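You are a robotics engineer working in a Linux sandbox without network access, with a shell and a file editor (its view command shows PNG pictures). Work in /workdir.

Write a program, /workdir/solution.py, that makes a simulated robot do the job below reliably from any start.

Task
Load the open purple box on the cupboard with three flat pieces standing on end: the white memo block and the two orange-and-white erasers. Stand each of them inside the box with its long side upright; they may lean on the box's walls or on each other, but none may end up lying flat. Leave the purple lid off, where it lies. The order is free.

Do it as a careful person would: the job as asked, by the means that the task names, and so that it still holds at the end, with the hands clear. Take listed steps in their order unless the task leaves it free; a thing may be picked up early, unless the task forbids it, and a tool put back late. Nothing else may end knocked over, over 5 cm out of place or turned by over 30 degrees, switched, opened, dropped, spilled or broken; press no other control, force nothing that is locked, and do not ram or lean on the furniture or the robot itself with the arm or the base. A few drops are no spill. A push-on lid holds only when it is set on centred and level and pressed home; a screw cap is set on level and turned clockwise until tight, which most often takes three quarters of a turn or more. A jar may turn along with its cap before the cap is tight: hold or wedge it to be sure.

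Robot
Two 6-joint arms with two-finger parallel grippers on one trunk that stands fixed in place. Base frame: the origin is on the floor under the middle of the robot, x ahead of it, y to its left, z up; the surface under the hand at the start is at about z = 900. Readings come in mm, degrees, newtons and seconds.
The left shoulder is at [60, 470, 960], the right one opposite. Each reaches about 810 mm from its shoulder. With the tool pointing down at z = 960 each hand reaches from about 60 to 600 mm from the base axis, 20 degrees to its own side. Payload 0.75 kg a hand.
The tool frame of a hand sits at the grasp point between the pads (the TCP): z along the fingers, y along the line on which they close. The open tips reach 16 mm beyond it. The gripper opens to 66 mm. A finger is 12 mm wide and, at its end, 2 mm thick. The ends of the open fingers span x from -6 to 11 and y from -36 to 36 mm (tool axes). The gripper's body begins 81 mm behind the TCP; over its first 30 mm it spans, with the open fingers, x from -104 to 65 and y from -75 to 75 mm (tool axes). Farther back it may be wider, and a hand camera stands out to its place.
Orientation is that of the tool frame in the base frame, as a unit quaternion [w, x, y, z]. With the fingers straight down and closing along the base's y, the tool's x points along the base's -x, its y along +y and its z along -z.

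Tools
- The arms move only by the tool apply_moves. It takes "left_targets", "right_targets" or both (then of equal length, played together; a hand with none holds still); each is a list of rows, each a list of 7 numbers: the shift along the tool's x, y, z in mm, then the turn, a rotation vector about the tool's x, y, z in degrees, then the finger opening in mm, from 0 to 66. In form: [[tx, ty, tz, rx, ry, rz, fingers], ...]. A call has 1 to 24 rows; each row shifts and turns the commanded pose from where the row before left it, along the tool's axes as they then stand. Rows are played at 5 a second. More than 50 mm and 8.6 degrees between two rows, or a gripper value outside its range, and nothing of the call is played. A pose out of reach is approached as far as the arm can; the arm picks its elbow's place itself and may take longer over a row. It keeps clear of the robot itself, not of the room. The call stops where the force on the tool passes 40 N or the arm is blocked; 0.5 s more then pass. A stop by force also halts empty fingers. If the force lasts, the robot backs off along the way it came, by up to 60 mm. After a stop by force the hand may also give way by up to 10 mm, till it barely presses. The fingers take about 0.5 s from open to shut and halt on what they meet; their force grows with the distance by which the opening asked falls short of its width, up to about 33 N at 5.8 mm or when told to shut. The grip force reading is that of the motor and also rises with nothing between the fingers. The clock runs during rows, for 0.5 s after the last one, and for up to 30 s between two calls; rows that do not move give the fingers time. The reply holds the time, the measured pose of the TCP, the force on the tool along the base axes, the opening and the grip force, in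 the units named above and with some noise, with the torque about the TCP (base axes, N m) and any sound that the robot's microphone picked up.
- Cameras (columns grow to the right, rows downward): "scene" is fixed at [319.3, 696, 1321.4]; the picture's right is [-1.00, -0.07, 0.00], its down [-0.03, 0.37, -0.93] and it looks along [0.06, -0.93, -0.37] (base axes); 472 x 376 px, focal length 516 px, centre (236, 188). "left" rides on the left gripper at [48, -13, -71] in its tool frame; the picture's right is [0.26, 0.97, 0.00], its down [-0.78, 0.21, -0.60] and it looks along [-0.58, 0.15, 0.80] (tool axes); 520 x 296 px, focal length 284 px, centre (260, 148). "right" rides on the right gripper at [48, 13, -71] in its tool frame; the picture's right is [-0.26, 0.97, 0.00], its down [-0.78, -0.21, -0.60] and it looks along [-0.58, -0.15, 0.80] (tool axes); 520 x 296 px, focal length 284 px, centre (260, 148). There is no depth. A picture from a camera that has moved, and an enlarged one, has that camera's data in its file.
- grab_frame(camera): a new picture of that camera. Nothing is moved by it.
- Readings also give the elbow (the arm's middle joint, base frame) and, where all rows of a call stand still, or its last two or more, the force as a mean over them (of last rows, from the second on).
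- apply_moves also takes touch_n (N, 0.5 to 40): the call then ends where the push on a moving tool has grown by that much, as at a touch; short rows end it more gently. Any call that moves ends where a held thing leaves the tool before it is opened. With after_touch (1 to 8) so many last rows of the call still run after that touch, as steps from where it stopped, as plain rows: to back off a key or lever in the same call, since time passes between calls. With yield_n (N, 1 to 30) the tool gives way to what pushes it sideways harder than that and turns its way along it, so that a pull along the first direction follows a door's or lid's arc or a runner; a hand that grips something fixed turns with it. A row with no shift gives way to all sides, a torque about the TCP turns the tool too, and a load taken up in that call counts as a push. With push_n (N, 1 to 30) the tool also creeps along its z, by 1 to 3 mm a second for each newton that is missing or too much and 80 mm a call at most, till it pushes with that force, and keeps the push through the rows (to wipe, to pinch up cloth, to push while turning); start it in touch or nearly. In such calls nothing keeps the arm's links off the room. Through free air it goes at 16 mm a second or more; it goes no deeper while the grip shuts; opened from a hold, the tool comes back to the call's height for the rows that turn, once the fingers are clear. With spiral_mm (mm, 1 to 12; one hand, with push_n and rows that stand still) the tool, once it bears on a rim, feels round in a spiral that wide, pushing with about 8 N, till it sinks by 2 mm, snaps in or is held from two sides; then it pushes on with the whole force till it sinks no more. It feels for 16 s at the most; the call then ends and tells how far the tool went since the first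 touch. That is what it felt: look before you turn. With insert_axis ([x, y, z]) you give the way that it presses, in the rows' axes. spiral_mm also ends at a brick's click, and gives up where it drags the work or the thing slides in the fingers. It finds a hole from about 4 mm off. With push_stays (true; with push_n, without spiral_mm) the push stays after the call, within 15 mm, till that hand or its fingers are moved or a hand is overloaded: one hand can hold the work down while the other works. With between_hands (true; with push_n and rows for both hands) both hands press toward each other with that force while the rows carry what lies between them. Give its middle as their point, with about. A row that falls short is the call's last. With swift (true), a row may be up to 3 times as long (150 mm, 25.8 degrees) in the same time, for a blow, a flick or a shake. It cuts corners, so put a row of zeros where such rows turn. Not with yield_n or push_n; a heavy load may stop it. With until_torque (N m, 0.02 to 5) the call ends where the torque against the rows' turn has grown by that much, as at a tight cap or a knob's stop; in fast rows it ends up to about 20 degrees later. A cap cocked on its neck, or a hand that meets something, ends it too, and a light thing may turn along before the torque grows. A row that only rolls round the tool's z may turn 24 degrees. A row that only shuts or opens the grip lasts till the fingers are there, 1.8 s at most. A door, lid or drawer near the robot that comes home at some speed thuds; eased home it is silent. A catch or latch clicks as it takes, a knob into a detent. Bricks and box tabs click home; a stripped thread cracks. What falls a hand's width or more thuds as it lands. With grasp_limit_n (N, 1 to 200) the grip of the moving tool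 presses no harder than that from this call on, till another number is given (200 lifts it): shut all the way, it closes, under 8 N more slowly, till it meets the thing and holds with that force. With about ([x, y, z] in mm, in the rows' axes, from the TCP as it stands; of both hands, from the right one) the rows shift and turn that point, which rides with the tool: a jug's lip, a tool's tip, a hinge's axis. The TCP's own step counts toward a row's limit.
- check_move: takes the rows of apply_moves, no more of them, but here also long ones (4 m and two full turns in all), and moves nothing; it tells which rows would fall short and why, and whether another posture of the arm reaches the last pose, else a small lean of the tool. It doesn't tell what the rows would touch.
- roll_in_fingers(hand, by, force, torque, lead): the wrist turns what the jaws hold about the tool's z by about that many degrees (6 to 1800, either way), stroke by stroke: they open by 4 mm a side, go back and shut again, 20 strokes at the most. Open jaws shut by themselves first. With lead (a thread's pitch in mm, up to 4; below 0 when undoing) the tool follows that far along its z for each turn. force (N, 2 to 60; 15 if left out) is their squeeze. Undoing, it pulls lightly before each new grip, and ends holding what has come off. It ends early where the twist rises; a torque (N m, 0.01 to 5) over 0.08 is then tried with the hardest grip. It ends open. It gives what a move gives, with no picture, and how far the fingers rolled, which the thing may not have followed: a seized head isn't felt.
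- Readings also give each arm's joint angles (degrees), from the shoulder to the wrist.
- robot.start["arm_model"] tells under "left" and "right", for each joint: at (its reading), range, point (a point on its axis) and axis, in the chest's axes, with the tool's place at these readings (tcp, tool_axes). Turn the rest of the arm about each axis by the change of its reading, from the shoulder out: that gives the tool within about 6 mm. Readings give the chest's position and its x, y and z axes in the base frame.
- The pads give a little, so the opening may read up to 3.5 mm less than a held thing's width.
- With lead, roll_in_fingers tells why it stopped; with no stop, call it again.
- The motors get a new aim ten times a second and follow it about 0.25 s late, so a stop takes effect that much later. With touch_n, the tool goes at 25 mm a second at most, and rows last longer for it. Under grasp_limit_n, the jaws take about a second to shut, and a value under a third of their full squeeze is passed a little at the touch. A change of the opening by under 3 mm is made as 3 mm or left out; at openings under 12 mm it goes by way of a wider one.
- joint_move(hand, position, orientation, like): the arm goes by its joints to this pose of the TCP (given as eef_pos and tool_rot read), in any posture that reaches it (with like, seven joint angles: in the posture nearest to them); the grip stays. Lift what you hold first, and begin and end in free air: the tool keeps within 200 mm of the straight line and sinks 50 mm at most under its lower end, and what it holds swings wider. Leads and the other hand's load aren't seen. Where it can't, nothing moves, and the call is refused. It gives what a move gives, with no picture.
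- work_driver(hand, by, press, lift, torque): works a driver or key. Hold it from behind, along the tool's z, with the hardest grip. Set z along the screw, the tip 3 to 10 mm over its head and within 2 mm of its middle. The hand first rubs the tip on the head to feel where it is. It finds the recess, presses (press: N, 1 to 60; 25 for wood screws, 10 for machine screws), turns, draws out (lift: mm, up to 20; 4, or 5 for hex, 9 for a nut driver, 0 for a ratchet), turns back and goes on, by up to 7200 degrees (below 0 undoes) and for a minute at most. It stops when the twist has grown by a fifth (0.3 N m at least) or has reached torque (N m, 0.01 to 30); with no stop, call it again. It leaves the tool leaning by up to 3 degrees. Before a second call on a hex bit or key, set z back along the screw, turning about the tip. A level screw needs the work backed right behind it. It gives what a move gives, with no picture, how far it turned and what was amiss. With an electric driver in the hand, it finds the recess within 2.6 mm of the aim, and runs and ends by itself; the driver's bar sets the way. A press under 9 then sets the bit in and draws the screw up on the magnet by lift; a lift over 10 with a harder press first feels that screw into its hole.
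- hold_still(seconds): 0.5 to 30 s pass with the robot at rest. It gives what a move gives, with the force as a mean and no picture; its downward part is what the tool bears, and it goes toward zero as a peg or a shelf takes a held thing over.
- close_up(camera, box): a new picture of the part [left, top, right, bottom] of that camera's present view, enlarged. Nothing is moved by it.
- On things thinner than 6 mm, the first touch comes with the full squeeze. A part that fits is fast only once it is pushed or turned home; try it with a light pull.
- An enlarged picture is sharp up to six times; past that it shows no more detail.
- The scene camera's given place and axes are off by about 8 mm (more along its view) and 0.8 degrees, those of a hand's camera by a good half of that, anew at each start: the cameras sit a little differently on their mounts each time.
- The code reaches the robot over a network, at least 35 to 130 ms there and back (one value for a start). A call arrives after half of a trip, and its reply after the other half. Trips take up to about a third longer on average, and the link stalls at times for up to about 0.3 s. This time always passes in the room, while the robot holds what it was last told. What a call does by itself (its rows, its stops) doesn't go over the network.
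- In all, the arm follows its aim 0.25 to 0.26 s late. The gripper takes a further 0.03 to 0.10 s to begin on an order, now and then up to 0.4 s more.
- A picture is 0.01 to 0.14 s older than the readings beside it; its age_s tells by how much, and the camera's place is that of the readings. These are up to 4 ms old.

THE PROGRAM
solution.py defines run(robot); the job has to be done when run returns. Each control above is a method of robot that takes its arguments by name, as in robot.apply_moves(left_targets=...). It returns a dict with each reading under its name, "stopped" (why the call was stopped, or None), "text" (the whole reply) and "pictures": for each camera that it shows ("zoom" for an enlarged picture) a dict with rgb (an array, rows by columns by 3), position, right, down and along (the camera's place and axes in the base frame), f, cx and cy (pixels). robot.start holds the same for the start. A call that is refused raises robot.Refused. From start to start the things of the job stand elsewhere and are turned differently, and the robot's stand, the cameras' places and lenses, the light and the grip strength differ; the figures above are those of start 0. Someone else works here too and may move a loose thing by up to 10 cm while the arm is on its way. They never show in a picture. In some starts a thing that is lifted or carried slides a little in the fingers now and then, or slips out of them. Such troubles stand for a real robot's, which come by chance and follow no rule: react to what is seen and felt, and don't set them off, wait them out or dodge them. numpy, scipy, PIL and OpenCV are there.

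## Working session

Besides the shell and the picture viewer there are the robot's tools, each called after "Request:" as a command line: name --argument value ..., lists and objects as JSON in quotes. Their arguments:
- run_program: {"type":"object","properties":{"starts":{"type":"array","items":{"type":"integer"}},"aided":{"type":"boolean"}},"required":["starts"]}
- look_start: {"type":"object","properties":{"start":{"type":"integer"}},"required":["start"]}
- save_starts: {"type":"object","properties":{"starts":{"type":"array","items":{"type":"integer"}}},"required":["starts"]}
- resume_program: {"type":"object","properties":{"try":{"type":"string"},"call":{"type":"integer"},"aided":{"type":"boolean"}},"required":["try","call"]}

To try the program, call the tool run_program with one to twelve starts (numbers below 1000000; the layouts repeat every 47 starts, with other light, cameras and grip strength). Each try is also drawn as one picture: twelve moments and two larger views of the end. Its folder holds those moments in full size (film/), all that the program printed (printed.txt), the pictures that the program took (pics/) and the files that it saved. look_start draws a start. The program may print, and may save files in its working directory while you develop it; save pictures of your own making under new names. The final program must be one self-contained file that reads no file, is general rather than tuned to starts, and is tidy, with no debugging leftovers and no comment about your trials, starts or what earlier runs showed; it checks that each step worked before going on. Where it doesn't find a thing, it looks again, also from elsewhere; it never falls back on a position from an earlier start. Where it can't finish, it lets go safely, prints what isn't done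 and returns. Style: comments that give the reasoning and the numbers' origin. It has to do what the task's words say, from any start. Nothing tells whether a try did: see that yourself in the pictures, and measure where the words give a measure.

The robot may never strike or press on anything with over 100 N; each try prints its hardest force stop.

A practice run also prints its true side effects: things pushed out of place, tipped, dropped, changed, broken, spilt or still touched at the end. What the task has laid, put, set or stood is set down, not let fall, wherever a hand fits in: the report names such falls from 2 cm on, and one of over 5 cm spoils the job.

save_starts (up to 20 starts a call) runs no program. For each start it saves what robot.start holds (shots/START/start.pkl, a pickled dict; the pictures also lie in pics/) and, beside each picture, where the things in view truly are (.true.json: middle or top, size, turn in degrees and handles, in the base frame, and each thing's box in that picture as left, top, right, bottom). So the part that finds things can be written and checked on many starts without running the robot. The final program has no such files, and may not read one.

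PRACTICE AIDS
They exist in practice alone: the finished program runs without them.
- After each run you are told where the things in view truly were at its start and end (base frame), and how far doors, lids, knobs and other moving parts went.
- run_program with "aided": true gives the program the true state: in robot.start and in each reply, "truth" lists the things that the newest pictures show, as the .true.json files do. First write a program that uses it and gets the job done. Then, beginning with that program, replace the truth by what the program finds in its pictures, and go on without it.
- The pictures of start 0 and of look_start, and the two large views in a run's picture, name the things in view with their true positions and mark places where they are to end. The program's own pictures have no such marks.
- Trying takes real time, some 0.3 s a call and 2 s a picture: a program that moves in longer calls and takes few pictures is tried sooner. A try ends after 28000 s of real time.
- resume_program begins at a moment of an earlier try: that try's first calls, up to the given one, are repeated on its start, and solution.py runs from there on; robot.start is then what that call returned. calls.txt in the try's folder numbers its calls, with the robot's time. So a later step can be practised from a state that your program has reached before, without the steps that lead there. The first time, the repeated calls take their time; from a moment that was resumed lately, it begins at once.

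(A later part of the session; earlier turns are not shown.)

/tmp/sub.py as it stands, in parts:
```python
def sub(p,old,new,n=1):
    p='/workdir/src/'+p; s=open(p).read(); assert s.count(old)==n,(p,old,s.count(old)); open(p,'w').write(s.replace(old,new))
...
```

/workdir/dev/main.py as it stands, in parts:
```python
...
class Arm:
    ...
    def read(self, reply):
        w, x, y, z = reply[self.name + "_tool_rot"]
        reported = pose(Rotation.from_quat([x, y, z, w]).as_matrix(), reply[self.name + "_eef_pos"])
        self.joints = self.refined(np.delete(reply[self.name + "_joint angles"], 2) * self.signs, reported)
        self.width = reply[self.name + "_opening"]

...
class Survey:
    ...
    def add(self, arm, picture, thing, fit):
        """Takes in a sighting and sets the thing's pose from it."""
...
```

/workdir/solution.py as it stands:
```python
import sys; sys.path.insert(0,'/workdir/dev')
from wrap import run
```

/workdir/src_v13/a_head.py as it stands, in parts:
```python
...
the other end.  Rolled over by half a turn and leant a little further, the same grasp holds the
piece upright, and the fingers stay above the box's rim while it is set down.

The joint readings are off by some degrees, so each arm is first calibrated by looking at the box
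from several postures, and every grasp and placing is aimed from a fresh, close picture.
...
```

```bash
cd /workdir && cat src/f_plan.py
```

```text
# ----------------------------------------------------------------------------------- planning

def edge_points(corners, spacing):
    """Points along the twelve edges of a solid whose eight corners are in cuboid()'s order."""
    pairs = [(i, i | bit) for i in range(8) for bit in (1, 2, 4) if not i & bit]
    return np.vstack([np.linspace(corners[i], corners[j], int(np.linalg.norm(corners[i] - corners[j]) / spacing) + 2)
                      for i, j in pairs])


# The gripper's body, the hand camera and the bracket opposite it, as boxes in the tool frame:
# from the robot's description and the scene camera's pictures.
BODY = np.vstack([edge_points(cuboid(np.subtract(high, low)) + np.add(high, low) / 2, 15) for low, high in [
    ((-40, -75, -140), (40, 75, -81)), ((-25, -64, -81), (25, 64, -50)),
    ((35, -32, -100), (65, 32, -60)), ((-108, -25, -120), (-40, 25, -96))]])
FLAT_THINGS = 15        # the body keeps above whatever lies flat on the cupboard


def distance_to(points, thing):
    """How far points are from a thing, below 0 inside it; the box counts with its walls only."""
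    own = np.abs(carry(inverse(thing.pose), points))
    beyond = own - thing.kind.size / 2
    if thing.kind is BOX:
        corner = beyond[:, :2] + BOX_CORNER
        outside = np.linalg.norm(np.maximum(corner, 0), axis=1) + np.minimum(corner.max(1), 0) - BOX_CORNER
        beyond = np.c_[np.abs(outside + BOX_WALL / 2) - BOX_WALL / 2, beyond[:, 2]]
    return np.linalg.norm(np.maximum(beyond, 0), axis=1) + np.minimum(beyond.max(1), 0)


def filled(box):
    """As an obstacle, the box once the erasers stand in it, 7 mm higher than its rim."""
    return box.moved((0, 0, 10))


def lies_in(box, place):
    return np.abs(carry(inverse(box.pose), place[:3, 3])[:2]).max() < BOX.size[0] / 2


@functools.cache
def hand_points(opening):
    return np.vstack([BODY, *(edge_points(finger(side, opening)[:8], 4) for side in (-1, 1))])


def clearance(tools, opening, things, load=None, floor=FLAT_THINGS):
    """The least room that the hand at these poses has, in mm; the body must leave 4 mm more.
    load is (kind, pose in the tool frame) of what it holds."""
    points = hand_points(opening)
    if load:
        points = np.vstack([points, carry(load[1], edge_points(cuboid(load[0].size), 4))])
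    allowance = np.tile(np.where(np.arange(len(points)) < len(BODY), 4, 0), len(tools))
    points = np.vstack([carry(tool, points) for tool in tools])
    room = [points[allowance > 0, 2].min() - TABLE - floor]
    return min(room + [(distance_to(points, thing) - allowance).min() for thing in things])


def by_cost(plans):
    return sorted(filter(None, plans), key=lambda plan: plan.cost)


def cheapest(plans):
    return next(iter(by_cost(plans)), None)


def way_through(*poses):
    return [poses[0]] + [way for start, end in zip(poses, poses[1:]) for way in between(start, end, 10, 10)]


TILTS = np.arange(0, 43, 2.5)       # in fine steps, since at full reach few of them may do
# Leant further the hand reaches 30 mm farther, but its camera all but touches the cupboard, and from
# there it makes out only the memo block.
LAST_RESORTS = (45, 47.5, 50, 52.5)


def grasp_frame(kind, end, tilt):
    """The tool in the frame of a lying piece.  end (1 or -1) is the side along x that will be its
    foot; the fingers point that way and pinch the other end."""
    s, c = np.sin(tilt * DEG), np.cos(tilt * DEG)
    # The tip's edge runs from (x, z) = (-1, 16) to (8.9, 16).  Its second corner stays 1.5 mm over
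    # the cupboard, the camera's corner (65, -60) 6 mm, and the tip 21 mm at most under the piece's top.
    height = max(1.5, 6 + (65 - 8.9) * s - (16 + 60) * c, kind.size[2] - 21)
    # The first corner reaches so far along the piece, and will be just below the box's rim with an
    # eraser, and above the erasers with the memo block.
    bite = 17 if kind is MEMO else 14
    place = (end * (bite - kind.size[0] / 2 - 16 * s - c), 0, height + 16 * c + 8.9 * s - kind.size[2] / 2)
    return tool_pose(place, 0 if end > 0 else 180, tilt)


def open_for(kind):
    return min(WIDE, kind.size[1] + 16)


def release_for(kind):
    return min(WIDE, kind.size[1] + 8)


def strain(joints):
    """A cost for postures that are hard to steer: a stretched elbow or a straight wrist."""
    return max(0, 45 - joints[2]) / 8 + max(0, 14 - abs(joints[4])) / 4


# The way to a piece on the cupboard and back: tool poses from which it is seen, just over it,
# round it, and clear of everything with it.
Pick = namedtuple("Pick", "arm end tilt look over grasp lifted cost")


def plan_pick(arm, kind, place, end, tilt, things, margin=1):
    grasp = place @ grasp_frame(kind, end, tilt)
    over = shifted(grasp, (0, 0, kind.size[2] + 6) - 8 * grasp[:3, 2] * (1, 1, 0))
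    joints = [arm.solve(tool, 5 + 7 * margin) for tool in (grasp, over)]
    if joints[0] is None or joints[1] is None:
        return None
    # The camera is underneath and sees the piece best from farther back along the fingers.
    look = arm.within_reach(shifted(grasp, (0, 0, 10) - 70 * grasp[:3, 2]))
    lifted = arm.within_reach(shifted(over, (0, 0, 100)))
    if look is None or lifted is None or np.linalg.norm((look - over)[:2, 3]) > 75:
        return None
    floor = 0 if tilt in LAST_RESORTS else FLAT_THINGS
    room = min(clearance(way_through(lifted, look, over, grasp), open_for(kind), things, floor=floor),
               clearance(way_through(over, lifted), kind.size[1], things, (kind, inverse(grasp) @ place)))
    if room < 1.5 + 2 * margin:
        return None
    cost = strain(joints[1]) + arm.doubt(grasp) + max(0, 10 - room) / 4 + 3 * (tilt in LAST_RESORTS)
    return Pick(arm, end, tilt, look, over, grasp, lifted, cost)


def any_picks(arms, kind, place, things):
    """All grasps of a piece at place, the easiest first."""
    grasps = itertools.product(arms, (1, -1), (*TILTS, *LAST_RESORTS) if kind is MEMO else TILTS)
    picks = (plan_pick(arm, kind, place, end, tilt, things) for arm, end, tilt in grasps)
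    return by_cost(pick._replace(cost=pick.cost + abs(pick.tilt - 20) / 20) for pick in picks if pick)


def plan_hoist(pick, kind, hold, things, chart):
    """Tool poses that take a held piece from just over its place up to carrying height.
    It is kept low until it is away from the cupboard's edges, in case it slips."""
    arm = pick.arm
    start = arm.within_reach(shifted(pick.over, (0, 0, 20)), 12)

    def room(way):
        return clearance(way, kind.size[1], things, (kind, hold))

    for shift in [] if start is None else chart.refuges((start @ hold)[:3, 3]):
        low, high = shifted(start, shift), shifted(start, shift + (0, 0, 80))
        near, far = way_through(pick.over, start, low), way_through(shifted(start, shift / 2), low, high)
        if (all(arm.solve(tool, 10) is not None for tool in near + far)
                and arm.solve(high, 25) is not None and room(near) > 3 and room(far) > 15):
            return [start, low, high]
    return [pick.lifted]


Stand = namedtuple("Stand", "place heading cost")


def stands(kind, end, box, others):
    """Places in the box for a piece.  It stands by itself, but is safest as far ahead as there is
    room, with a wall or a neighbour right behind it."""
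    floor = carry(box.pose, np.array([0, 0, BOX_FLOOR - BOX.size[2] / 2]))
    ahead = np.arange(-38, 55.)
    found = []
    # An eraser topples at 7.6 degrees and the memo block at 9.8; any error had best be to the wall.
    for skew, lean in itertools.product(range(0, 360, 5), (0, 2 if kind is MEMO else 3.5)):
        heading = wrapped(bearing(box.pose[:, 0]) + skew)
        if abs(heading) > 95:
            continue
        place, axes = upright(kind, end, heading, lean), rot_z(heading)
        points = carry(place, edge_points(cuboid(kind.size), 8))
        for aside in ((-12, -6, 0, 6, 12) if kind is MEMO else (-36, -29, -22, -18, -9, 0, 9, 18, 22, 29, 36)):
            shifts = floor + axes[:, 1] * aside + axes[:, 0] * ahead[:, None]
            moved = (points + shifts[:, None]).reshape(-1, 3)
            room = np.min([distance_to(moved, thing) for thing in [box] + others], 0).reshape(len(ahead), -1).min(1)
            inside = np.abs(carry(inverse(box.pose), shifts)[:, :2]).max(1) < BOX.size[0] / 2
            free = inside & (room > 4)
            # Square to a wall is best; an eraser keeps to one side to leave room for the other.
            cost = abs(wrapped(skew, 90)) / 25 + abs(abs(aside) - (0 if kind is MEMO else 18)) / 6 + (lean == 0)
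            for last in np.flatnonzero(free[:-1] & ~free[1:]):
                for at in [last] if lean else itertools.takewhile(lambda at: free[at], range(last, -1, -6)):
                    # An eraser in the near half would be in the way of the memo block.
                    hinders = 0 if kind is MEMO else max(0, 5 - ahead[at]) / 5
                    found.append(Stand(shifted(place, shifts[at]), heading, cost + hinders - ahead[at] / 15))
    return found


# The way into the box: tool poses short of it, with the piece's foot over the rim, with the piece
# set down, and risen off it.
Put = namedtuple("Put", "arm stand ready entry down off cost")


def cramp(room):
    """A cost for passing so near to the box or what is in it."""
    return max(0, 9 - room) / 2


def plan_put(arm, kind, hold, stand, things, margin=1):
    down, bend = stand.place @ inverse(hold), 5 + 7 * margin
    joints = arm.solve(down, bend)
    if joints is None:
        return None
    forward = rot_z(stand.heading)[:, 0]
    rise = np.array([0, 0, BOX.size[2] - BOX_FLOOR + 13])
    # The fingers leave upwards: should one brush the piece, it does not pull it over.
    off = arm.within_reach(shifted(down, (0, 0, 22)), bend)
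    ready = arm.within_reach(shifted(down, rise + (0, 0, 20) - 75 * forward))
    # Coming down at a slant keeps the piece off the far wall and asks less reach of the arm.
    for setback in (12, 24, 36, 48) if off is not None and ready is not None else ():
        entry = shifted(down, rise - setback * forward)
        way = way_through(ready, entry, down)
        if any(arm.solve(tool, bend) is None for tool in way):
            continue
        room = clearance(way_through(down, off, entry), release_for(kind), things)
        if min(room, clearance(way, kind.size[1], things, (kind, hold))) < 1 + 1.5 * margin:
            return None
        return Put(arm, stand, ready, entry, down, off, stand.cost + strain(joints) + arm.doubt(down) + cramp(room))
    return None


def best_put(arm, kind, hold, options, things):
    """The cheapest way into the box; those that promise most are checked first."""
    ranked, tool = [], inverse(hold)
    for stand in options:
        joints = arm.solve(stand.place @ tool, 12)
        if joints is not None:
            ranked.append((stand.cost + strain(joints), stand))
    best = None
    for least, stand in sorted(ranked, key=lambda entry: entry[0]):
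        to_beat = best.cost - .3 if best else np.inf
        if least > to_beat:
            break
        # The room at the end of the way is quick to work out, and rules out most of them.
        room = clearance([stand.place @ tool], release_for(kind), things)
        if room > 1 and least + cramp(room) < to_beat:
            best = cheapest([best, plan_put(arm, kind, hold, stand, things)])
    return best


# The fingertips at a piece that they can't grasp: hooked behind it, or else pressed on its top.
Touch = namedtuple("Touch", "arm opening tool hooked cost")


def tips_at(place, heading, tilt):
    """The tool's pose with the lower corner of the fingertips at place."""
    return tool_pose(place, heading, tilt) @ pose(place=(-8.9, 0, -16))


def touches(arm, piece):
    """The Touches that the arm can reach."""
    size, middle = piece.kind.size, piece.pose[:3, 3]

    def touching(heading, tilt, ahead, height):
        """With the tips so far ahead of the piece's middle and above the cupboard."""
        return tips_at(middle + rot_z(heading) @ (ahead, 0, height - size[2] / 2), heading, tilt)

    found = []
    for tilt in (10, 20, 30, 35, 40, 45):
        # Hooked tips pass 4 mm over the wood.  The fingers' undersides, which taper by 11 degrees,
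        # meet the piece's upper edge; the wider they are spread, the less it can turn.
        behind = 5 + (size[2] - 4) * np.tan((tilt + 11) * DEG)
        for side, spread in itertools.product(range(4), (.7, .35)):
            tool = touching(bearing(piece.pose[:, 0]) + 90 * side, tilt, size[side % 2] / 2 + behind, 4)
            found.append(Touch(arm, spread * size[1 - side % 2], tool, True, tilt / 20 - 2 * spread))
    # Pressed tips grip little better than the wood, so they slide off if they start near the edge.
    # Leant by 45 degrees they do not grip at all, so 40 is a last resort.
    for tilt, aside, ahead in itertools.product((10, 20, 30, 35, 40), (0, -25, 25, -50, 50), (.25, 0, -.25)):
        tool = touching(bearing(middle - arm.shoulder) + aside, tilt, ahead * size[1], size[2])
        found.append(Touch(arm, size[1] / 3, tool, False, 4 - 4 * ahead + abs(aside) / 50 + (tilt > 35)))
    postures = [(touch, arm.solve(shifted(touch.tool, (0, 0, 15)), 10)) for touch in found]
    return [touch._replace(cost=touch.cost + strain(joints) + arm.doubt(touch.tool))
            for touch, joints in postures if joints is not None]


# A stroke that slides a piece along the cupboard: tool poses from which it is seen, over the
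# stroke, at its start and end, and clear of everything; and where the piece is expected then.
Draw = namedtuple("Draw", "arm opening look over start finish clear place cost")


def plan_draw(touch, piece, shift, things, chart):
    arm, opening, start, hooked, cost = touch
    forward = rot_z(bearing(start[:, 2]))[:, 0]
    # Friction keeps a piece on hooked fingers that pull up to some 25 degrees askew.
    askew = abs(wrapped(bearing(-shift) - bearing(forward))) if hooked else 0
    tips = carry(start, np.vstack([finger(side, opening)[:4] for side in (-1, 1)]))
    if askew > 25 or (hooked and not chart.is_bare(np.vstack([tips, tips + shift]))):
        return None
    over, finish = shifted(start, (0, 0, piece.kind.size[2] + 2)), shifted(start, shift)
    look = arm.within_reach(pose(start[:3, :3], piece.pose[:3, 3] - 75 * forward + (0, 0, 75)))
    clear = arm.within_reach(shifted(finish, (0, 0, 90)), 12)
    if look is None or clear is None or any(arm.solve(tool, 10) is None for tool in (over, finish)):
        return None
    room = clearance(way_through(look, over, start, finish, clear), opening, things)
    if room < 3:
        return None
    # Sent 7 mm too deep, the arm presses with as many newtons, and the piece follows half the way.
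    press = (0, 0, 0 if hooked else -7)
    return Draw(arm, opening, look, over, shifted(start, press), shifted(finish, press), clear,
                shifted(piece.pose, shift if hooked else shift / 2), cost + askew / 30 + max(0, 10 - room) / 4)


# Sliding the box itself: the tool's pose with the fingers astride a wall, and the shift.
Slide = namedtuple("Slide", "arm start shift cost")
ASTRIDE = 24        # the opening for that, which leaves 10 mm on either side


def plan_slide(arms, box, shift, things):
    plans = []
    for arm, side, wall, tilt in itertools.product(arms, range(4), (-1, 1), (10, 20, 30, 40)):
        heading = bearing(box.pose[:, 0]) + 90 * side
        rim = box.pose[:3, 3] + rot_z(heading) @ (0, wall * (BOX.size[1 - side % 2] - BOX_WALL) / 2, BOX.size[2] / 2)
        start = tips_at(rim - (0, 0, 15), heading, tilt)
        way = [shifted(start, (0, 0, 50)), start]
        joints = [arm.solve(shifted(tool, share * shift), 15) for tool in way for share in (0, 1)]
        room = clearance(way_through(*way), ASTRIDE, things) if all(each is not None for each in joints) else 0
        if room > 5:
            cost = max(map(strain, joints)) + abs(tilt - 20) / 20 + arm.doubt(start) + cramp(room)
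            plans.append(Slide(arm, start, shift, cost))
    return cheapest(plans)


# Taking a piece up, and laying it down again where there is a direct way from.
Relay = namedtuple("Relay", "pick lay cost")


class Options:
    """Ways to bring one piece into the box, or nearer to that, as things now are."""

    def __init__(self, arms, piece, box, things):
        self.arms, self.piece, self.kind, self.box, self.things = arms, piece, piece.kind, box, things
        standing = [thing for thing in things if thing.standing]
        places = stands(self.kind, 1, box, standing)       # the hand's way is the same for either end
        self.put = functools.cache(lambda arm, tilt: best_put(
            arm, self.kind, inverse(grasp_frame(self.kind, 1, tilt)), places, [box] + standing))

    def pick(self, place, arm, end, tilt, *obstacles):
        return plan_pick(arm, self.kind, place, end, tilt, [*self.things, *obstacles])

    def picks(self, place):
        return any_picks(self.arms, self.kind, place, self.things)

    def wary(self, pick, chart):
        """The Pick with the cost counted in of lifting the piece where it has to be lifted."""
        hold = inverse(grasp_frame(self.kind, pick.end, pick.tilt))
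        high = plan_hoist(pick, self.kind, hold, self.things, chart)[-1] @ hold
        return pick._replace(cost=pick.cost + chart.brink(high[None, :3, 3])[0])

    def onward(self, arm, tilt):
        """The cost of standing the piece in the box with this grasp; infinite if it can't be done."""
        put = self.put(arm, tilt)
        if put is None:
            return np.inf
        # A piece that sags in the fingers is held as if it had been taken with more tilt.
        sagged = self.put(arm, tilt + 10)
        return .7 * put.cost + .3 * (sagged.cost if sagged else put.cost + 8) + abs(tilt - 33) / 10

    def direct(self, place):
        """The best grasp at place with which the same arm can stand the piece in the box."""
        picks = [self.pick(place, *grasp) for grasp in itertools.product(self.arms, (1, -1), TILTS[TILTS >= 20])]
        plans = [pick._replace(cost=pick.cost + self.onward(pick.arm, pick.tilt)) for pick in picks if pick]
        return cheapest(plan for plan in plans if plan.cost < np.inf)

    def relay(self, chart):
        """The best Relay, or None.  The piece is laid where the filled box won't be in the way."""
        picks = by_cost(self.wary(pick, chart) for pick in self.picks(self.piece.pose)[:16])
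        onward = [(self.onward(arm, tilt), (arm, end, tilt))
                  for arm, end, tilt in itertools.product(self.arms, (1, -1), (25, 30, 35, 40))]
        onward = sorted((entry for entry in onward if entry[0] < np.inf), key=lambda entry: entry[0])
        if not picks or not onward:
            return None
        spots = np.array(list(itertools.product(*(np.arange(low, high, 30) for low, high in AREA.T))))
        efforts = np.linalg.norm(spots - self.piece.pose[:2, 3], axis=1) / 200 + chart.brink(spots)
        best, least = None, np.inf
        for index, yaw in itertools.product(np.argsort(efforts), range(0, 360, 20)):
            if efforts[index] + picks[0].cost + onward[0][0] >= least:
                break
            place = lying(self.kind, *spots[index], yaw)
            if not chart.has_room(self.kind, place):
                continue
            lays = ((pick, self.pick(place, pick.arm, pick.end, pick.tilt)) for pick in picks)
            pick, lay = next((pair for pair in lays if pair[1]), (None, None))
            for cost, grasp in onward if lay else []:
                cost += efforts[index] + pick.cost + lay.cost
                again = cost < least and self.pick(place, *grasp, filled(self.box))
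                if again and cost + again.cost < least:
                    least = cost + again.cost
                    best = Relay(pick, lay, least)
        return best

    def draw(self, chart):
        """The best way to draw the piece towards where it can be grasped, or None."""
        piece, stuck = self.piece, not self.picks(self.piece.pose)
        ways = by_cost(touch for arm in self.arms for touch in touches(arm, piece)
                       if clearance([touch.tool], touch.opening, self.things) > 3)
        outline, best = carry(piece.pose, cuboid(self.kind.size + 12)), None
        edges = carry(piece.pose, edge_points(cuboid(self.kind.size), 6))
        for angle in np.arange(0, 360, 22.5) if ways else []:
            for distance in range(40, 170, 20):
                shift = rot_z(bearing(piece.pose[:, 0]) + angle)[:, 0] * distance
                swept = (edges + np.linspace(shift / 4, shift, 8)[:, None]).reshape(-1, 3)
                if (not chart.is_bare(np.vstack([outline, outline + shift]))
                        or min(distance_to(swept, thing).min() for thing in self.things) < 5):
                    break
                place = shifted(piece.pose, shift)
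                onward, extra = self.direct(place), distance / 60 + chart.brink(place[None, :3, 3])[0]
                if stuck and not onward:        # from there it will have to be laid elsewhere first
                    onward, extra = cheapest(self.picks(place)), extra + 6
                for touch in ways if onward else []:
                    if best and touch.cost + onward.cost + extra > best.cost:
                        break
                    plan = plan_draw(touch, piece, shift, self.things, chart)
                    best = cheapest([best, plan and plan._replace(cost=plan.cost + onward.cost + extra)])
        return best

    def slide(self, chart):
        """The best Slide after which the piece can be grasped, or None."""
        outline, plans = carry(self.box.pose, cuboid(BOX.size + 10)), []
        chart.clear_under(self.box)
        for angle, distance in itertools.product(range(0, 360, 20), (40, 70, 100)):
            shift = rot_z(angle)[:, 0] * distance
            if chart.is_bare(np.vstack([outline, outline + shift])):
                things = [thing.moved(shift) if thing is self.box or thing.standing else thing for thing in self.things]
                pick = cheapest(any_picks(self.arms, self.kind, self.piece.pose, things))
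                plan = pick and plan_slide(self.arms, self.box, shift, self.things)
                # The more room is left the better, in case the piece slips and lands nearer to the box.
                room = np.linalg.norm((self.box.pose - self.piece.pose)[:3, 3] + shift)
                plans.append(plan and plan._replace(cost=plan.cost + pick.cost - room / 40))
        return cheapest(plans)
```

```bash
cd /workdir && cat src/g_scout.py; cat build.sh
```

```text
# ------------------------------------------------------------------ getting about and looking

# Hand poses over the cupboard as (x, y towards the arm's own side, tilt): the usual ones, and more.
OVERLOOKS = [(450, 210, 55), (450, 60, 55), (420, 60, 30), (420, 210, 30), (420, 290, 40)]
MORE_OVERLOOKS = [(480, 0, 62), (480, 140, 62), (450, 280, 55), (380, 280, 25), (380, 140, 20), (380, 0, 20)]
# What to look for, as (kind, the end that it stands on or 0): pieces lying, and as a fall may leave them.
LYING = [(MEMO, 0), (ERASER, 0), (ERASER_ON_EDGE, 0)]
UPENDED = [(MEMO, 1), (MEMO_ON_EDGE, 0), (ERASER, 1), (ERASER, -1)]
HIGH = TABLE + 265      # the fingertips pass over the books, which are 235 mm tall


def level_spread(picture, across, height, tilt, yaw):
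    """Covariance, in the camera's axes, of a pose known to so many mm and degrees in the room's."""
    axes = both_blocks(picture.camera[:3, :3].T)
    return axes @ np.diag([across, across, height, tilt, tilt, yaw]) ** 2 @ axes.T


def berth(arm):
    """The room to leave round things in free air: a swinging arm sags by a centimetre or so, and
    until it is calibrated its hand may be 2 cm from where it reads."""
    return 25 if arm.calibrated else 45


# A piece in the fingers: its pose in the tool frame, and the Pick by which it was taken.
Load = namedtuple("Load", "arm piece hold pick")


class Scout:
    """Moves the hands through free air, and keeps track of where things are."""

    def __init__(self, robot):
        self.robot, self.arms = robot, [Arm(robot, "left"), Arm(robot, "right")]
        self.survey = Survey(self.arms)
        self.box, self.pieces, self.load, self.chart = None, [], None, None
        self.slid = np.zeros(3)       # how far the robot itself has moved the box

    def things(self, but=None):
        """The box and the pieces that are at rest."""
        held = self.load and self.load.piece
        return [thing for thing in [self.box] + self.pieces if thing not in (None, but, held)]

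    def standing(self):
        return [piece for piece in self.pieces if piece.standing]

    def load_of(self, arm):
        return self.load if self.load and self.load.arm is arm else None

    # getting about

    def travel(self, arm, target):
        """Swings to target, by way of higher or nearer poses where the direct swing has no room."""
        if target is None or arm.solve(target) is None:
            raise Trouble(f"a pose is out of the {arm.name} arm's reach")
        load = self.load_of(arm)
        held = load and (load.piece.kind, load.hold)
        lowest = carry(load.hold, load.piece.kind.hull) if load else np.array([[0, 0, 20]])
        # A load stays above the rim of the box, which may not be where it was last seen.
        floor = TABLE + (BOX.size[2] + 15 if load else 30)

        def clear(start, end):
            tools = [arm.tool(joints) for joints in np.linspace(start, end, 16)]
            return (min(carry(tool, lowest)[:, 2].min() for tool in tools) > floor
                    and min(map(arm.off_wall, tools)) > 8
                    and clearance(tools, arm.opening, self.things(), held) > berth(arm))

        def drawn_off(tool, back, height):
            shift = back * arm.inward(tool) + (0, 0, max(0, TABLE + height - tool[2, 3]))
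            off = arm.within_reach(shifted(tool, shift), 28)
            return tool if off is None or np.linalg.norm(shift) < 5 else off

        here = arm.tool()
        for detour in itertools.product((0, 40, 80), (0, 160, 220, 280)):
            first, last = drawn_off(here, *detour), drawn_off(target, *detour)
            if clear(arm.joints if first is here else arm.solve(first), arm.solve(last)):
                break
        if first is not here:
            arm.move(first, 30)
        (arm.swing if load else arm.jump)(arm.solve(last))
        if last is not target:
            arm.move(target, 30)

    def park(self, arm):
        """Before its own shoulder, high up and out of the other arm's way."""
        self.travel(arm, tool_pose((270, 380 * arm.side, HIGH), -20 * arm.side, 0))

    def bring(self, arm, target):
        """Takes one arm to work, after the other has made room."""
        for other in self.arms:
            if other is not arm and other.tool()[1, 3] * other.side < 340:
                self.park(other)
        self.travel(arm, target)

    def working(self):
        """The calibrated arms, beginning with the one that is out over the cupboard."""
        return sorted((arm for arm in self.arms if arm.calibrated), key=lambda arm: arm.tool()[1, 3] * arm.side)

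    def overlook(self, arm, x, y, tilt):
        """High over the cupboard, with the camera on top of the hand and looking down."""
        self.bring(arm, arm.within_reach(tool_pose((x, y * arm.side, HIGH), 0, tilt, 180)))

    def aimed(self, arm, target, aside, tilt, roll):
        """The nearest pose that shows target between the fingertips, the hand pointing aside from
        the line from the shoulder; None if it is out of reach."""
        frame = tool_pose((0, 0, 0), bearing(target - arm.shoulder) + aside, tilt, roll)
        camera = frame @ arm.mount
        beyond = max(thing.pose[1, 3] for thing in self.things()) + 200       # where the books may be
        for distance in range(210, 520, 15):
            tool = shifted(frame, target - carry(camera, np.array([0, -.1, 1]) * distance))
            body = carry(tool, BODY)
            if (tool[2, 3] > TABLE + 125 and arm.solve(tool, 28) is not None
                    and clearance([tool], WIDE, self.things()) > berth(arm)
                    and (body[body[:, 1] > beyond, 2] > HIGH).all()):
                return tool
        return None

    # looking

    def view(self, arm, subject=None, whole=None, around=None):
        """A picture in which what is known to be in front of the subject is marked as hiding it."""
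        picture, load = arm.picture(whole, around), self.load_of(arm)
        arm.hide_fingers(picture)
        if load and load.piece is subject:
            return picture
        if load:
            picture.hide(carry(inverse(arm.mount) @ load.hold, load.piece.kind.hull), 5)
        eye = inverse(picture.camera)
        for thing in self.things(subject) if arm.calibrated and subject else []:
            corners = carry(eye @ thing.pose, thing.kind.hull)
            nearer = np.linalg.norm((eye @ thing.pose)[:3, 3]) < np.linalg.norm((eye @ subject.pose)[:3, 3])
            if corners[:, 2].min() < 10 or not (nearer or lies_in(self.box, subject.pose)):
                continue
            if thing is self.box:
                picture.hide(corners, window=corners[thing.kind.hull[:, 2] > 0])
            elif thing.standing:
                picture.hide(corners, 5)
        return picture

    def enlarged(self, arm, subject, whole, seen):
        return self.view(arm, subject, whole, whole.project(carry(seen, subject.kind.hull)))

    def measure(self, arm, whole, thing, guess, shown):
        """Fits a thing that rests on the cupboard near guess, in the whole view and then in an
        enlarged one, and takes it in.  At least the share shown of its outline must be in view."""
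        height, tilt = (3, 1.5) if arm.calibrated else (15, 4)
        kind, spread = thing.kind, level_spread(whole, 20, height, tilt, 10)
        rough = fit_thing(whole, kind, inverse(whole.camera) @ guess, spread, 8)
        if not convincing(rough, .4, shown):
            return False
        close = self.enlarged(arm, thing, whole, rough.seen)
        # The box is 2 mm from square, which only an enlarged picture of most of it can tell.
        fit = best_fit(fit_thing(close, kind, rough.seen @ pose(rot_z(quarter)), spread, 3)
                       for quarter in ((0, 90) if kind is BOX and rough.shown > .6 else (0,)))
        if not convincing(fit, .65 if arm.calibrated else .8, shown):
            return False
        place, before = close.camera @ fit.seen, thing.pose
        rise, slant = place[2, 3] - TABLE - kind.size[2] / 2, np.arccos(min(1, place[2, 2])) / DEG
        # Seen from above, the lid has the box's outline, but it lies 50 mm lower.
        level = (abs(rise) < 7 and slant < 6) if arm.calibrated else (abs(rise) < 25 and slant < 10)
        if level and (kind is BOX or not lies_in(self.box, place)):
            self.survey.add(arm, close, thing, fit)
        elif kind is not BOX and fit.match > .8 and -4 < carry(place, kind.hull)[:, 2].min() - TABLE < 18:
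            thing.pose, thing.spot = place, None          # it stands on end, or rests on something flat
            thing.standing = lies_in(self.box, place) and is_upright(place)
        else:
            return False
        if thing is self.box:
            skew = bearing(thing.pose[:, 0]) - bearing(before[:, 0])
            change = thing.pose @ pose(rot_z(wrapped(skew, 90) - skew)) @ inverse(before)
            for piece in self.standing():
                piece.pose = change @ piece.pose
        return True

    def look(self, arm, thing, shown=.45):
        """Looks for a thing where it was, and else as far round there as someone may have moved it."""
        whole, place = self.view(arm, thing), thing.pose[:2, 3]
        if arm.calibrated and self.measure(arm, whole, thing, thing.pose, shown):
            return True
        guesses = search(whole, thing.kind, place - 130, place + 130)
        if not arm.calibrated and thing is not self.box:
            # Such an arm sees all things out of place, and could take one eraser for the other.
            guesses = [guess for guess in guesses if np.linalg.norm(guess[:2, 3] - place) < 35]
        return any(self.measure(arm, whole, thing, guess, max(shown, .35))
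                   for guess in guesses if not self.known(thing.kind, guess, but=thing))

    def find_box(self, arm):
        """Looks from high up for the box, which someone may have moved."""
        for view in OVERLOOKS + MORE_OVERLOOKS:
            self.overlook(arm, *view)
            if self.look(arm, self.box, shown=.3):
                return
        raise Trouble("the box is no longer to be seen")

    def known(self, kind, place, but=None):
        """Whether another thing of this name is known to be there."""
        return any(thing.kind.name == kind.name and np.linalg.norm((thing.pose - place)[:2, 3]) < 20
                   for thing in self.things(but))

    def missing(self, kind):
        count = sum(thing.kind.name == kind.name for thing in [self.box] + self.pieces if thing)
        return count < (2 if kind.name == ERASER.name else 1)

    def discover(self, arm, wanted):
        """Takes in those of the wanted things that the camera shows and that are still missing."""
        picture = self.view(arm)
        for kind, end in wanted:
            for guess in search(picture, kind, *AREA, end) if self.missing(kind) else []:
                # Beyond the cupboard's edge, a patch of grey floor can pass for something tall and white.
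                if self.known(kind, guess) or (wanted is UPENDED and not self.chart.is_on_top(guess)):
                    continue
                thing = Thing(kind, guess)
                if self.missing(kind) and self.measure(arm, picture, thing, guess, .7):
                    if kind is BOX:
                        self.box = thing
                    else:
                        self.pieces.append(thing)

    def sweep(self, arms, wanted, rounds=(OVERLOOKS, MORE_OVERLOOKS)):
        """Looks over the cupboard, from more and more places, until nothing wanted is missing."""
        def complete():
            return not any(self.missing(kind) for kind, _ in wanted)

        for views, arm in itertools.product(rounds, arms):
            for view in views:
                if not complete():
                    self.overlook(arm, *view)
                    self.discover(arm, wanted)
        return complete()

    def make_chart(self):
        pictures = []
        for arm, view in itertools.product(self.working(), OVERLOOKS):
            self.overlook(arm, *view)
            picture = self.view(arm)
            for thing in self.things():
                picture.hide(carry(inverse(picture.camera) @ thing.pose, thing.kind.hull), 3)
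            pictures.append(picture)
        self.chart = Chart(pictures)
        for arm in self.arms:
            arm.wall = self.chart.wall

    # calibrating

    def find_mount(self, arm):
        """The fingertips must show against something bright, so it goes on until two pictures agree."""
        mounts = []
        for view in ((400, 90, 35), (400, 10, 30), (450, 150, 25), (360, 50, 35), (480, 60, 30)):
            self.overlook(arm, *view)
            mount = fit_mount(arm.picture(), arm.reported_mount, arm.width)
            if mount is not None:
                arm.mount = mount
                if any(np.abs(difference(mount, other)).max() < .7 for other in mounts):
                    return
                mounts.append(mount)

    def calibrate(self, arm):
        """Looks from postures (aside, tilt, roll) like those of the work to come: at the box, which
        is large and like nothing else, or at a piece if the arm gets much nearer to that."""
        good = 0
        for posture in [(20, 50, 180), (-25, 55, 180), (-45, 35, 180), (45, 35, 180), (0, 5, 0), (45, 10, 0),
                        (-45, 10, 0), (15, 65, 180), (-20, 20, 0), (25, 25, 0), (-12, 40, 180), (0, 60, 180)]:
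            favour = 120 if good else 400       # by how many mm the box may be farther off than a piece
            views = [(self.aimed(arm, thing.pose[:3, 3], *posture), thing) for thing in self.things()]
            views = [(np.linalg.norm((tool - thing.pose)[:3, 3]) - favour * (thing is self.box), tool, thing)
                     for tool, thing in views if tool is not None]
            if views and good < 7:
                _, tool, thing = min(views, key=lambda view: view[0])
                self.bring(arm, tool)
                good += self.look(arm, thing)
        arm.calibrated = good >= 3
        for piece in self.pieces:       # the survey has shifted with what it has learnt
            if piece.spot is not None:
                piece.pose = lying(piece.kind, *self.survey.spots[piece.spot])

    def get_bearings(self):
        """Finds the box, calibrates the arms (first the one that is nearer to it) and charts the top."""
        for arm in self.arms:
            # Straight up first: the hand may start among tall things.
            here = arm.tool()
            arm.move(arm.within_reach(shifted(here, (min(0, 290 - here[0, 3]), 0, max(0, HIGH - here[2, 3])))), 30)
        for arm in self.arms:
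            self.park(arm)
        raw = [arm for arm in self.arms if not arm.calibrated]
        for arm in raw:
            self.find_mount(arm)
        if not self.sweep(self.arms[::-1], [(BOX, 0)]):
            raise Trouble("the box is nowhere to be seen")
        for arm in sorted(raw, key=lambda arm: np.linalg.norm(self.box.pose[:3, 3] - arm.shoulder)):
            self.calibrate(arm)
            self.sweep([arm] * arm.calibrated, LYING, [OVERLOOKS])
        if not self.working():
            raise Trouble("the cameras do not make out the box")
        self.make_chart()


#!/bin/sh
cd /workdir && cat src/[a-z]_*.py > dev/main.py
```

```bash
cd /workdir && python3 - <<'E'
import sys
sys.path.insert(0,'/workdir/dev')
from sub import *
sub('a_head.py', '''piece upright, and the fingers stay above the box's rim while it is set down.

''', '''piece upright, and the fingers stay above the box's rim while it is set down.  Where no arm can
do that in one go, the piece is first laid elsewhere or drawn nearer with the fingertips; where
the box itself bars the way to it, the box is slid aside and back.

''')
E
./build.sh; awk 'length>120' dev/main.py; python3 - <<'E'
import ast,re,collections
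src=open('/workdir/dev/main.py').read()
t=ast.parse(src)
names=collections.Counter(re.findall(r'[A-Za-z_][A-Za-z_0-9]*',src))
defs=set()
for n in ast.walk(t):
    if isinstance(n,(ast.FunctionDef,ast.ClassDef)): defs.add(n.name)
    if isinstance(n,ast.Name) and isinstance(n.ctx,ast.Store): defs.add(n.id)
    if isinstance(n,ast.Attribute) and isinstance(n.ctx,ast.Store): defs.add(n.attr)
    if isinstance(n,ast.arg): defs.add(n.arg)
print('once only:',[d for d in defs if names[d]<2])
# unused locals/args per function
for f in ast.walk(t):
    if isinstance(f,ast.FunctionDef):
        st={n.id for n in ast.walk(f) if isinstance(n,ast.Name) and isinstance(n.ctx,ast.Store)}|{a.arg for a in f.args.args}
        ld={n.id for n in ast.walk(f) if isinstance(n,ast.Name) and isinstance(n.ctx,ast.Load)}
        u=st-ld-{'_','self'}
        if u: print(f.name,u)
E
grep -n -i 'open(\|pickle\|truth\|start [0-9]\|trial\|debug\|imwrite' dev/main.py; cp dev/main.py solution.py; cp dev/main.py final_060.py; rm -rf src_v13; cp -r src src_v13; head -16 solution.py
```

```text
once only: []
"""Stand the memo block and the two erasers on end in the open purple box.

A piece that lies flat is pinched across its width near one end, with the hand leaning towards
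the other end.  Rolled over by half a turn and leant a little further, the same grasp holds the
piece upright, and the fingers stay above the box's rim while it is set down.  Where no arm can
do that in one go, the piece is first laid elsewhere or drawn nearer with the fingertips; where
the box itself bars the way to it, the box is slid aside and back.

The joint readings are off by some degrees, so each arm is first calibrated by looking at the box
from several postures, and every grasp and placing is aimed from a fresh, close picture.

Lengths are in mm and angles in degrees.  A pose is a 4 x 4 matrix, in the base frame unless its
name or description says otherwise.
"""
import copy
import functools
```

Request:
run_program --starts '[940,941,943,944,946,947,948,949,950,951]' --aided false

```text
start 940: the program ran to its end; ended at 476 s after 427 calls; force stops 0; side effects: none; picture: runs/060_start940/film.png
truly, at the start (base frame, mm): memo block middle [479.0, 24.0, 907.0], turned 42.0 degrees; eraser middle [353.0, 144.0, 906.0], turned 24.0 degrees; eraser middle [429.0, -72.0, 906.0], turned 106.0 degrees; slot box middle [540.0, -116.0, 929.0], turned 82.0 degrees; slotted lid middle [580.0, -240.0, 904.0], turned 0.0 degrees; notebook middle [580.0, 330.0, 906.0], turned 90.0 degrees
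truly, at the end (base frame, mm): memo block middle [549.0, -129.0, 945.0], turned -148.0 degrees; slot box top [540.0, -116.0, 904.0], turned 82.0 degrees; eraser middle [575.0, -136.0, 935.0], turned 171.0 degrees; eraser middle [526.0, -76.0, 935.0], turned -9.0 degrees; glue stick middle [380.0, 550.0, 948.0], turned 0.0 degrees; book middle [543.0, 476.0, 1017.0], turned -90.0 degrees; book middle [543.0, 513.0, 1017.0], turned -90.0 degrees; book middle [543.0, 550.0, 1017.0], turned -90.0 degrees; notebook middle [580.0, 330.0, 906.0], turned 90.0 degrees; slotted lid middle [580.0, -240.0, 904.0], turned 0.0 degrees
All three pieces were stood in the box.

start 941: the program ran to its end; ended at 569 s after 464 calls; force stops 0; side effects: none; picture: runs/060_start941/film.png
truly, at the start (base frame, mm): memo block middle [627.0, 185.0, 907.0], turned 126.0 degrees; slot box top [621.0, -45.0, 904.0], turned -141.0 degrees; eraser middle [310.0, 53.0, 906.0], turned 89.0 degrees; eraser middle [455.0, -31.0, 906.0], turned 36.0 degrees; glue stick middle [380.0, 600.0, 948.0], turned 0.0 degrees; book middle [543.0, 600.0, 1017.0], turned -90.0 degrees; book middle [543.0, 563.0, 1017.0], turned -90.0 degrees; book middle [543.0, 526.0, 1017.0], turned -90.0 degrees; slotted lid middle [580.0, -190.0, 904.0], turned 0.0 degrees; slot box middle [621.0, -45.0, 929.0], turned -141.0 degrees
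truly, at the end (base frame, mm): memo block middle [619.0, -46.0, 945.0], turned 129.0 degrees; slot box top [621.0, -46.0, 904.0], turned -141.0 degrees; eraser middle [625.0, -25.0, 935.0], turned -110.0 degrees; eraser middle [639.0, -13.0, 935.0], turned -110.0 degrees; glue stick middle [380.0, 600.0, 948.0], turned 0.0 degrees; book middle [543.0, 526.0, 1017.0], turned -90.0 degrees; book middle [543.0, 563.0, 1017.0], turned -90.0 degrees; book middle [543.0, 600.0, 1017.0], turned -90.0 degrees; notebook middle [580.0, 380.0, 906.0], turned 90.0 degrees
All three pieces were stood in the box. The last look did not show one eraser.

start 943: the program ran to its end; ended at 509 s after 438 calls; force stops 0; side effects: none; picture: runs/060_start943/film.png
truly, at the start (base frame, mm): memo block middle [572.0, 106.0, 907.0], turned -72.0 degrees; eraser middle [481.0, 172.0, 906.0], turned 134.0 degrees; eraser middle [347.0, -57.0, 906.0], turned 134.0 degrees; slot box middle [576.0, -11.0, 929.0], turned 169.0 degrees; slotted lid middle [580.0, -190.0, 904.0], turned 0.0 degrees; notebook middle [580.0, 380.0, 906.0], turned 90.0 degrees; book middle [543.0, 526.0, 1017.0], turned -90.0 degrees; glue stick middle [380.0, 600.0, 948.0], turned 0.0 degrees
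truly, at the end (base frame, mm): memo block middle [567.0, -9.0, 945.0], turned 79.0 degrees; eraser middle [583.0, -38.0, 935.0], turned -31.0 degrees; eraser middle [605.0, 1.0, 935.0], turned 149.0 degrees; glue stick middle [380.0, 600.0, 948.0], turned 0.0 degrees; book middle [543.0, 526.0, 1017.0], turned -90.0 degrees; book middle [543.0, 563.0, 1017.0], turned -90.0 degrees; book middle [543.0, 600.0, 1017.0], turned -90.0 degrees; notebook middle [580.0, 380.0, 906.0], turned 90.0 degrees
All three pieces were stood in the box.

start 944: the program ran to its end; ended at 415 s after 345 calls; force stops 0; side effects: none; picture: runs/060_start944/film.png
truly, at the start (base frame, mm): memo block middle [701.0, 161.0, 907.0], turned 58.0 degrees; eraser middle [433.0, 63.0, 906.0], turned 173.0 degrees; eraser middle [445.0, -32.0, 906.0], turned 88.0 degrees; slot box middle [639.0, 8.0, 929.0], turned 46.0 degrees; glue stick middle [430.0, 550.0, 948.0], turned 0.0 degrees; book middle [593.0, 476.0, 1017.0], turned -90.0 degrees; notebook middle [630.0, 330.0, 906.0], turned 90.0 degrees; slotted lid middle [630.0, -240.0, 904.0], turned 0.0 degrees
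truly, at the end (base frame, mm): memo block middle [631.0, 15.0, 945.0], turned -134.0 degrees; slot box top [639.0, 7.0, 904.0], turned 46.0 degrees; eraser middle [632.0, -14.0, 935.0], turned 129.0 degrees; eraser middle [659.0, 16.0, 935.0], turned 128.0 degrees; book middle [593.0, 476.0, 1017.0], turned -90.0 degrees; book middle [593.0, 513.0, 1017.0], turned -90.0 degrees; notebook middle [630.0, 330.0, 906.0], turned 90.0 degrees
truly, parts that move: right cupboard door slides from 0 (shut) to 335 (open) mm: 0 at the start, 0 to 0 on the way, 0 at the end
Trouble: the eraser is no longer where it was.
All three pieces were stood in the box.

start 946: the program ran to its end; ended at 512 s after 410 calls; force stops 0; side effects: none; picture: runs/060_start946/film.png
truly, at the start (base frame, mm): memo block middle [613.0, 254.0, 907.0], turned 153.0 degrees; eraser middle [461.0, 275.0, 906.0], turned -37.0 degrees; eraser middle [338.0, -12.0, 906.0], turned 99.0 degrees; slot box middle [499.0, 42.0, 929.0], turned 9.0 degrees; notebook middle [580.0, 430.0, 906.0], turned 90.0 degrees; book middle [543.0, 576.0, 1017.0], turned -90.0 degrees; slotted lid middle [580.0, -140.0, 904.0], turned 0.0 degrees; book middle [543.0, 613.0, 1017.0], turned -90.0 degrees; glue stick middle [380.0, 650.0, 948.0], turned 0.0 degrees; book middle [543.0, 650.0, 1017.0], turned -90.0 degrees
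truly, at the end (base frame, mm): memo block middle [518.0, 52.0, 945.0], turned -82.0 degrees; slot box top [500.0, 42.0, 904.0], turned 9.0 degrees; eraser middle [538.0, 31.0, 935.0], turned 160.0 degrees; eraser middle [496.0, 4.0, 935.0], turned -20.0 degrees; glue stick middle [380.0, 650.0, 948.0], turned 0.0 degrees; book middle [543.0, 576.0, 1017.0], turned -90.0 degrees; book middle [543.0, 613.0, 1017.0], turned -90.0 degrees; notebook middle [580.0, 430.0, 906.0], turned 90.0 degrees; book middle [543.0, 650.0, 1017.0], turned -90.0 degrees
Trouble: the eraser is no longer where it was.
All three pieces were stood in the box.

start 947: the program ran to its end; ended at 481 s after 421 calls; force stops 0; side effects: none; picture: runs/060_start947/film.png
truly, at the start (base frame, mm): memo block middle [433.0, 196.0, 907.0], turned 160.0 degrees; eraser middle [329.0, 132.0, 906.0], turned 19.0 degrees; eraser middle [362.0, 8.0, 906.0], turned -106.0 degrees; notebook middle [580.0, 430.0, 906.0], turned 90.0 degrees; book middle [543.0, 576.0, 1017.0], turned -90.0 degrees; book middle [543.0, 613.0, 1017.0], turned -90.0 degrees; slot box middle [544.0, 50.0, 929.0], turned -63.0 degrees; glue stick middle [380.0, 650.0, 948.0], turned 0.0 degrees; slotted lid middle [580.0, -140.0, 904.0], turned 0.0 degrees; book middle [543.0, 650.0, 1017.0], turned -90.0 degrees
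truly, at the end (base frame, mm): memo block middle [554.0, 31.0, 945.0], turned 27.0 degrees; slot box top [544.0, 50.0, 904.0], turned -63.0 degrees; eraser middle [575.0, 25.0, 935.0], turned 116.0 degrees; eraser middle [546.0, 9.0, 935.0], turned 116.0 degrees; glue stick middle [380.0, 650.0, 948.0], turned 0.0 degrees; book middle [543.0, 576.0, 1017.0], turned -90.0 degrees; book middle [543.0, 613.0, 1017.0], turned -90.0 degrees; notebook middle [580.0, 430.0, 906.0], turned 90.0 degrees; book middle [543.0, 650.0, 1017.0], turned -90.0 degrees
truly, parts that move: right cupboard door slides from 0 (shut) to 335 (open) mm: 0 at the start, 0 to 0 on the way, 0 at the end
Trouble: the memo block is no longer where it was.
All three pieces were stood in the box. The last look did not show one eraser.

start 948: the program ran to its end; ended at 507 s after 429 calls; force stops 0; side effects: none; picture: runs/060_start948/film.png
truly, at the start (base frame, mm): memo block middle [602.0, 280.0, 907.0], turned -180.0 degrees; eraser middle [402.0, 119.0, 906.0], turned -102.0 degrees; eraser middle [345.0, 78.0, 906.0], turned -53.0 degrees; slotted lid middle [580.0, -90.0, 904.0], turned 0.0 degrees; notebook middle [580.0, 480.0, 906.0], turned 90.0 degrees; slot box middle [640.0, 99.0, 929.0], turned 53.0 degrees; book middle [543.0, 626.0, 1017.0], turned -90.0 degrees; book middle [543.0, 663.0, 1017.0], turned -90.0 degrees
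truly, at the end (base frame, mm): memo block middle [642.0, 96.0, 945.0], turned 53.0 degrees; slot box top [640.0, 99.0, 904.0], turned 53.0 degrees; eraser middle [650.0, 78.0, 935.0], turned -63.0 degrees; eraser middle [659.0, 63.0, 935.0], turned 117.0 degrees; book middle [543.0, 626.0, 1017.0], turned -90.0 degrees; notebook middle [580.0, 480.0, 906.0], turned 90.0 degrees; book middle [543.0, 663.0, 1017.0], turned -90.0 degrees
truly, parts that move: right cupboard door slides from 0 (shut) to 335 (open) mm: 0 at the start, 0 to 0 on the way, 0 at the end
Trouble: the eraser does not sit in the fingers as it was taken.
Trouble: the left arm stopped in row 1 (left hand): the held thing left the tool; the commanded pose is now the measured one.
Trouble: the left arm stopped in row 1 (left hand): the held thing left the tool; the commanded pose is now the measured one.
All three pieces were stood in the box. The last look did not show one eraser.

start 949: the program ran to its end; ended at 618 s after 497 calls; force stops 0; side effects: none; picture: runs/060_start949/film.png
truly, at the start (base frame, mm): memo block middle [561.0, 195.0, 907.0], turned -107.0 degrees; slot box top [560.0, 88.0, 904.0], turned -93.0 degrees; eraser middle [409.0, 162.0, 906.0], turned -124.0 degrees; eraser middle [511.0, -184.0, 906.0], turned -17.0 degrees; glue stick middle [430.0, 650.0, 948.0], turned 0.0 degrees; book middle [593.0, 650.0, 1017.0], turned -90.0 degrees; book middle [593.0, 613.0, 1017.0], turned -90.0 degrees; slot box middle [560.0, 88.0, 929.0], turned -93.0 degrees; slotted lid middle [630.0, -140.0, 904.0], turned 0.0 degrees
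truly, at the end (base frame, mm): memo block middle [585.0, 84.0, 945.0], turned 86.0 degrees; slot box top [561.0, 87.0, 904.0], turned -93.0 degrees; eraser middle [599.0, 75.0, 935.0], turned 141.0 degrees; eraser middle [544.0, 50.0, 935.0], turned -39.0 degrees; notebook middle [630.0, 430.0, 906.0], turned 90.0 degrees
Trouble: the eraser is no longer where it was.
All three pieces were stood in the box.

start 950: the simulator could not run this start; take another

start 951: the program ran to its end; ended at 416 s after 370 calls; force stops 0; side effects: none; picture: runs/060_start951/film.png
truly, at the start (base frame, mm): memo block middle [543.0, 164.0, 907.0], turned -100.0 degrees; eraser middle [411.0, 102.0, 906.0], turned 141.0 degrees; eraser middle [373.0, 9.0, 906.0], turned -117.0 degrees; slot box middle [561.0, -46.0, 929.0], turned 73.0 degrees; slotted lid middle [580.0, -190.0, 904.0], turned 0.0 degrees; notebook middle [580.0, 380.0, 906.0], turned 90.0 degrees; book middle [543.0, 526.0, 1017.0], turned -90.0 degrees; book middle [543.0, 563.0, 1017.0], turned -90.0 degrees
truly, at the end (base frame, mm): memo block middle [573.0, -52.0, 945.0], turned 63.0 degrees; slot box top [562.0, -47.0, 904.0], turned 73.0 degrees; eraser middle [596.0, -49.0, 935.0], turned 28.0 degrees; eraser middle [555.0, -7.0, 935.0], turned 29.0 degrees; slotted lid middle [580.0, -190.0, 904.0], turned 0.0 degrees
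Trouble: the eraser is no longer where it was.
All three pieces were stood in the box.
```

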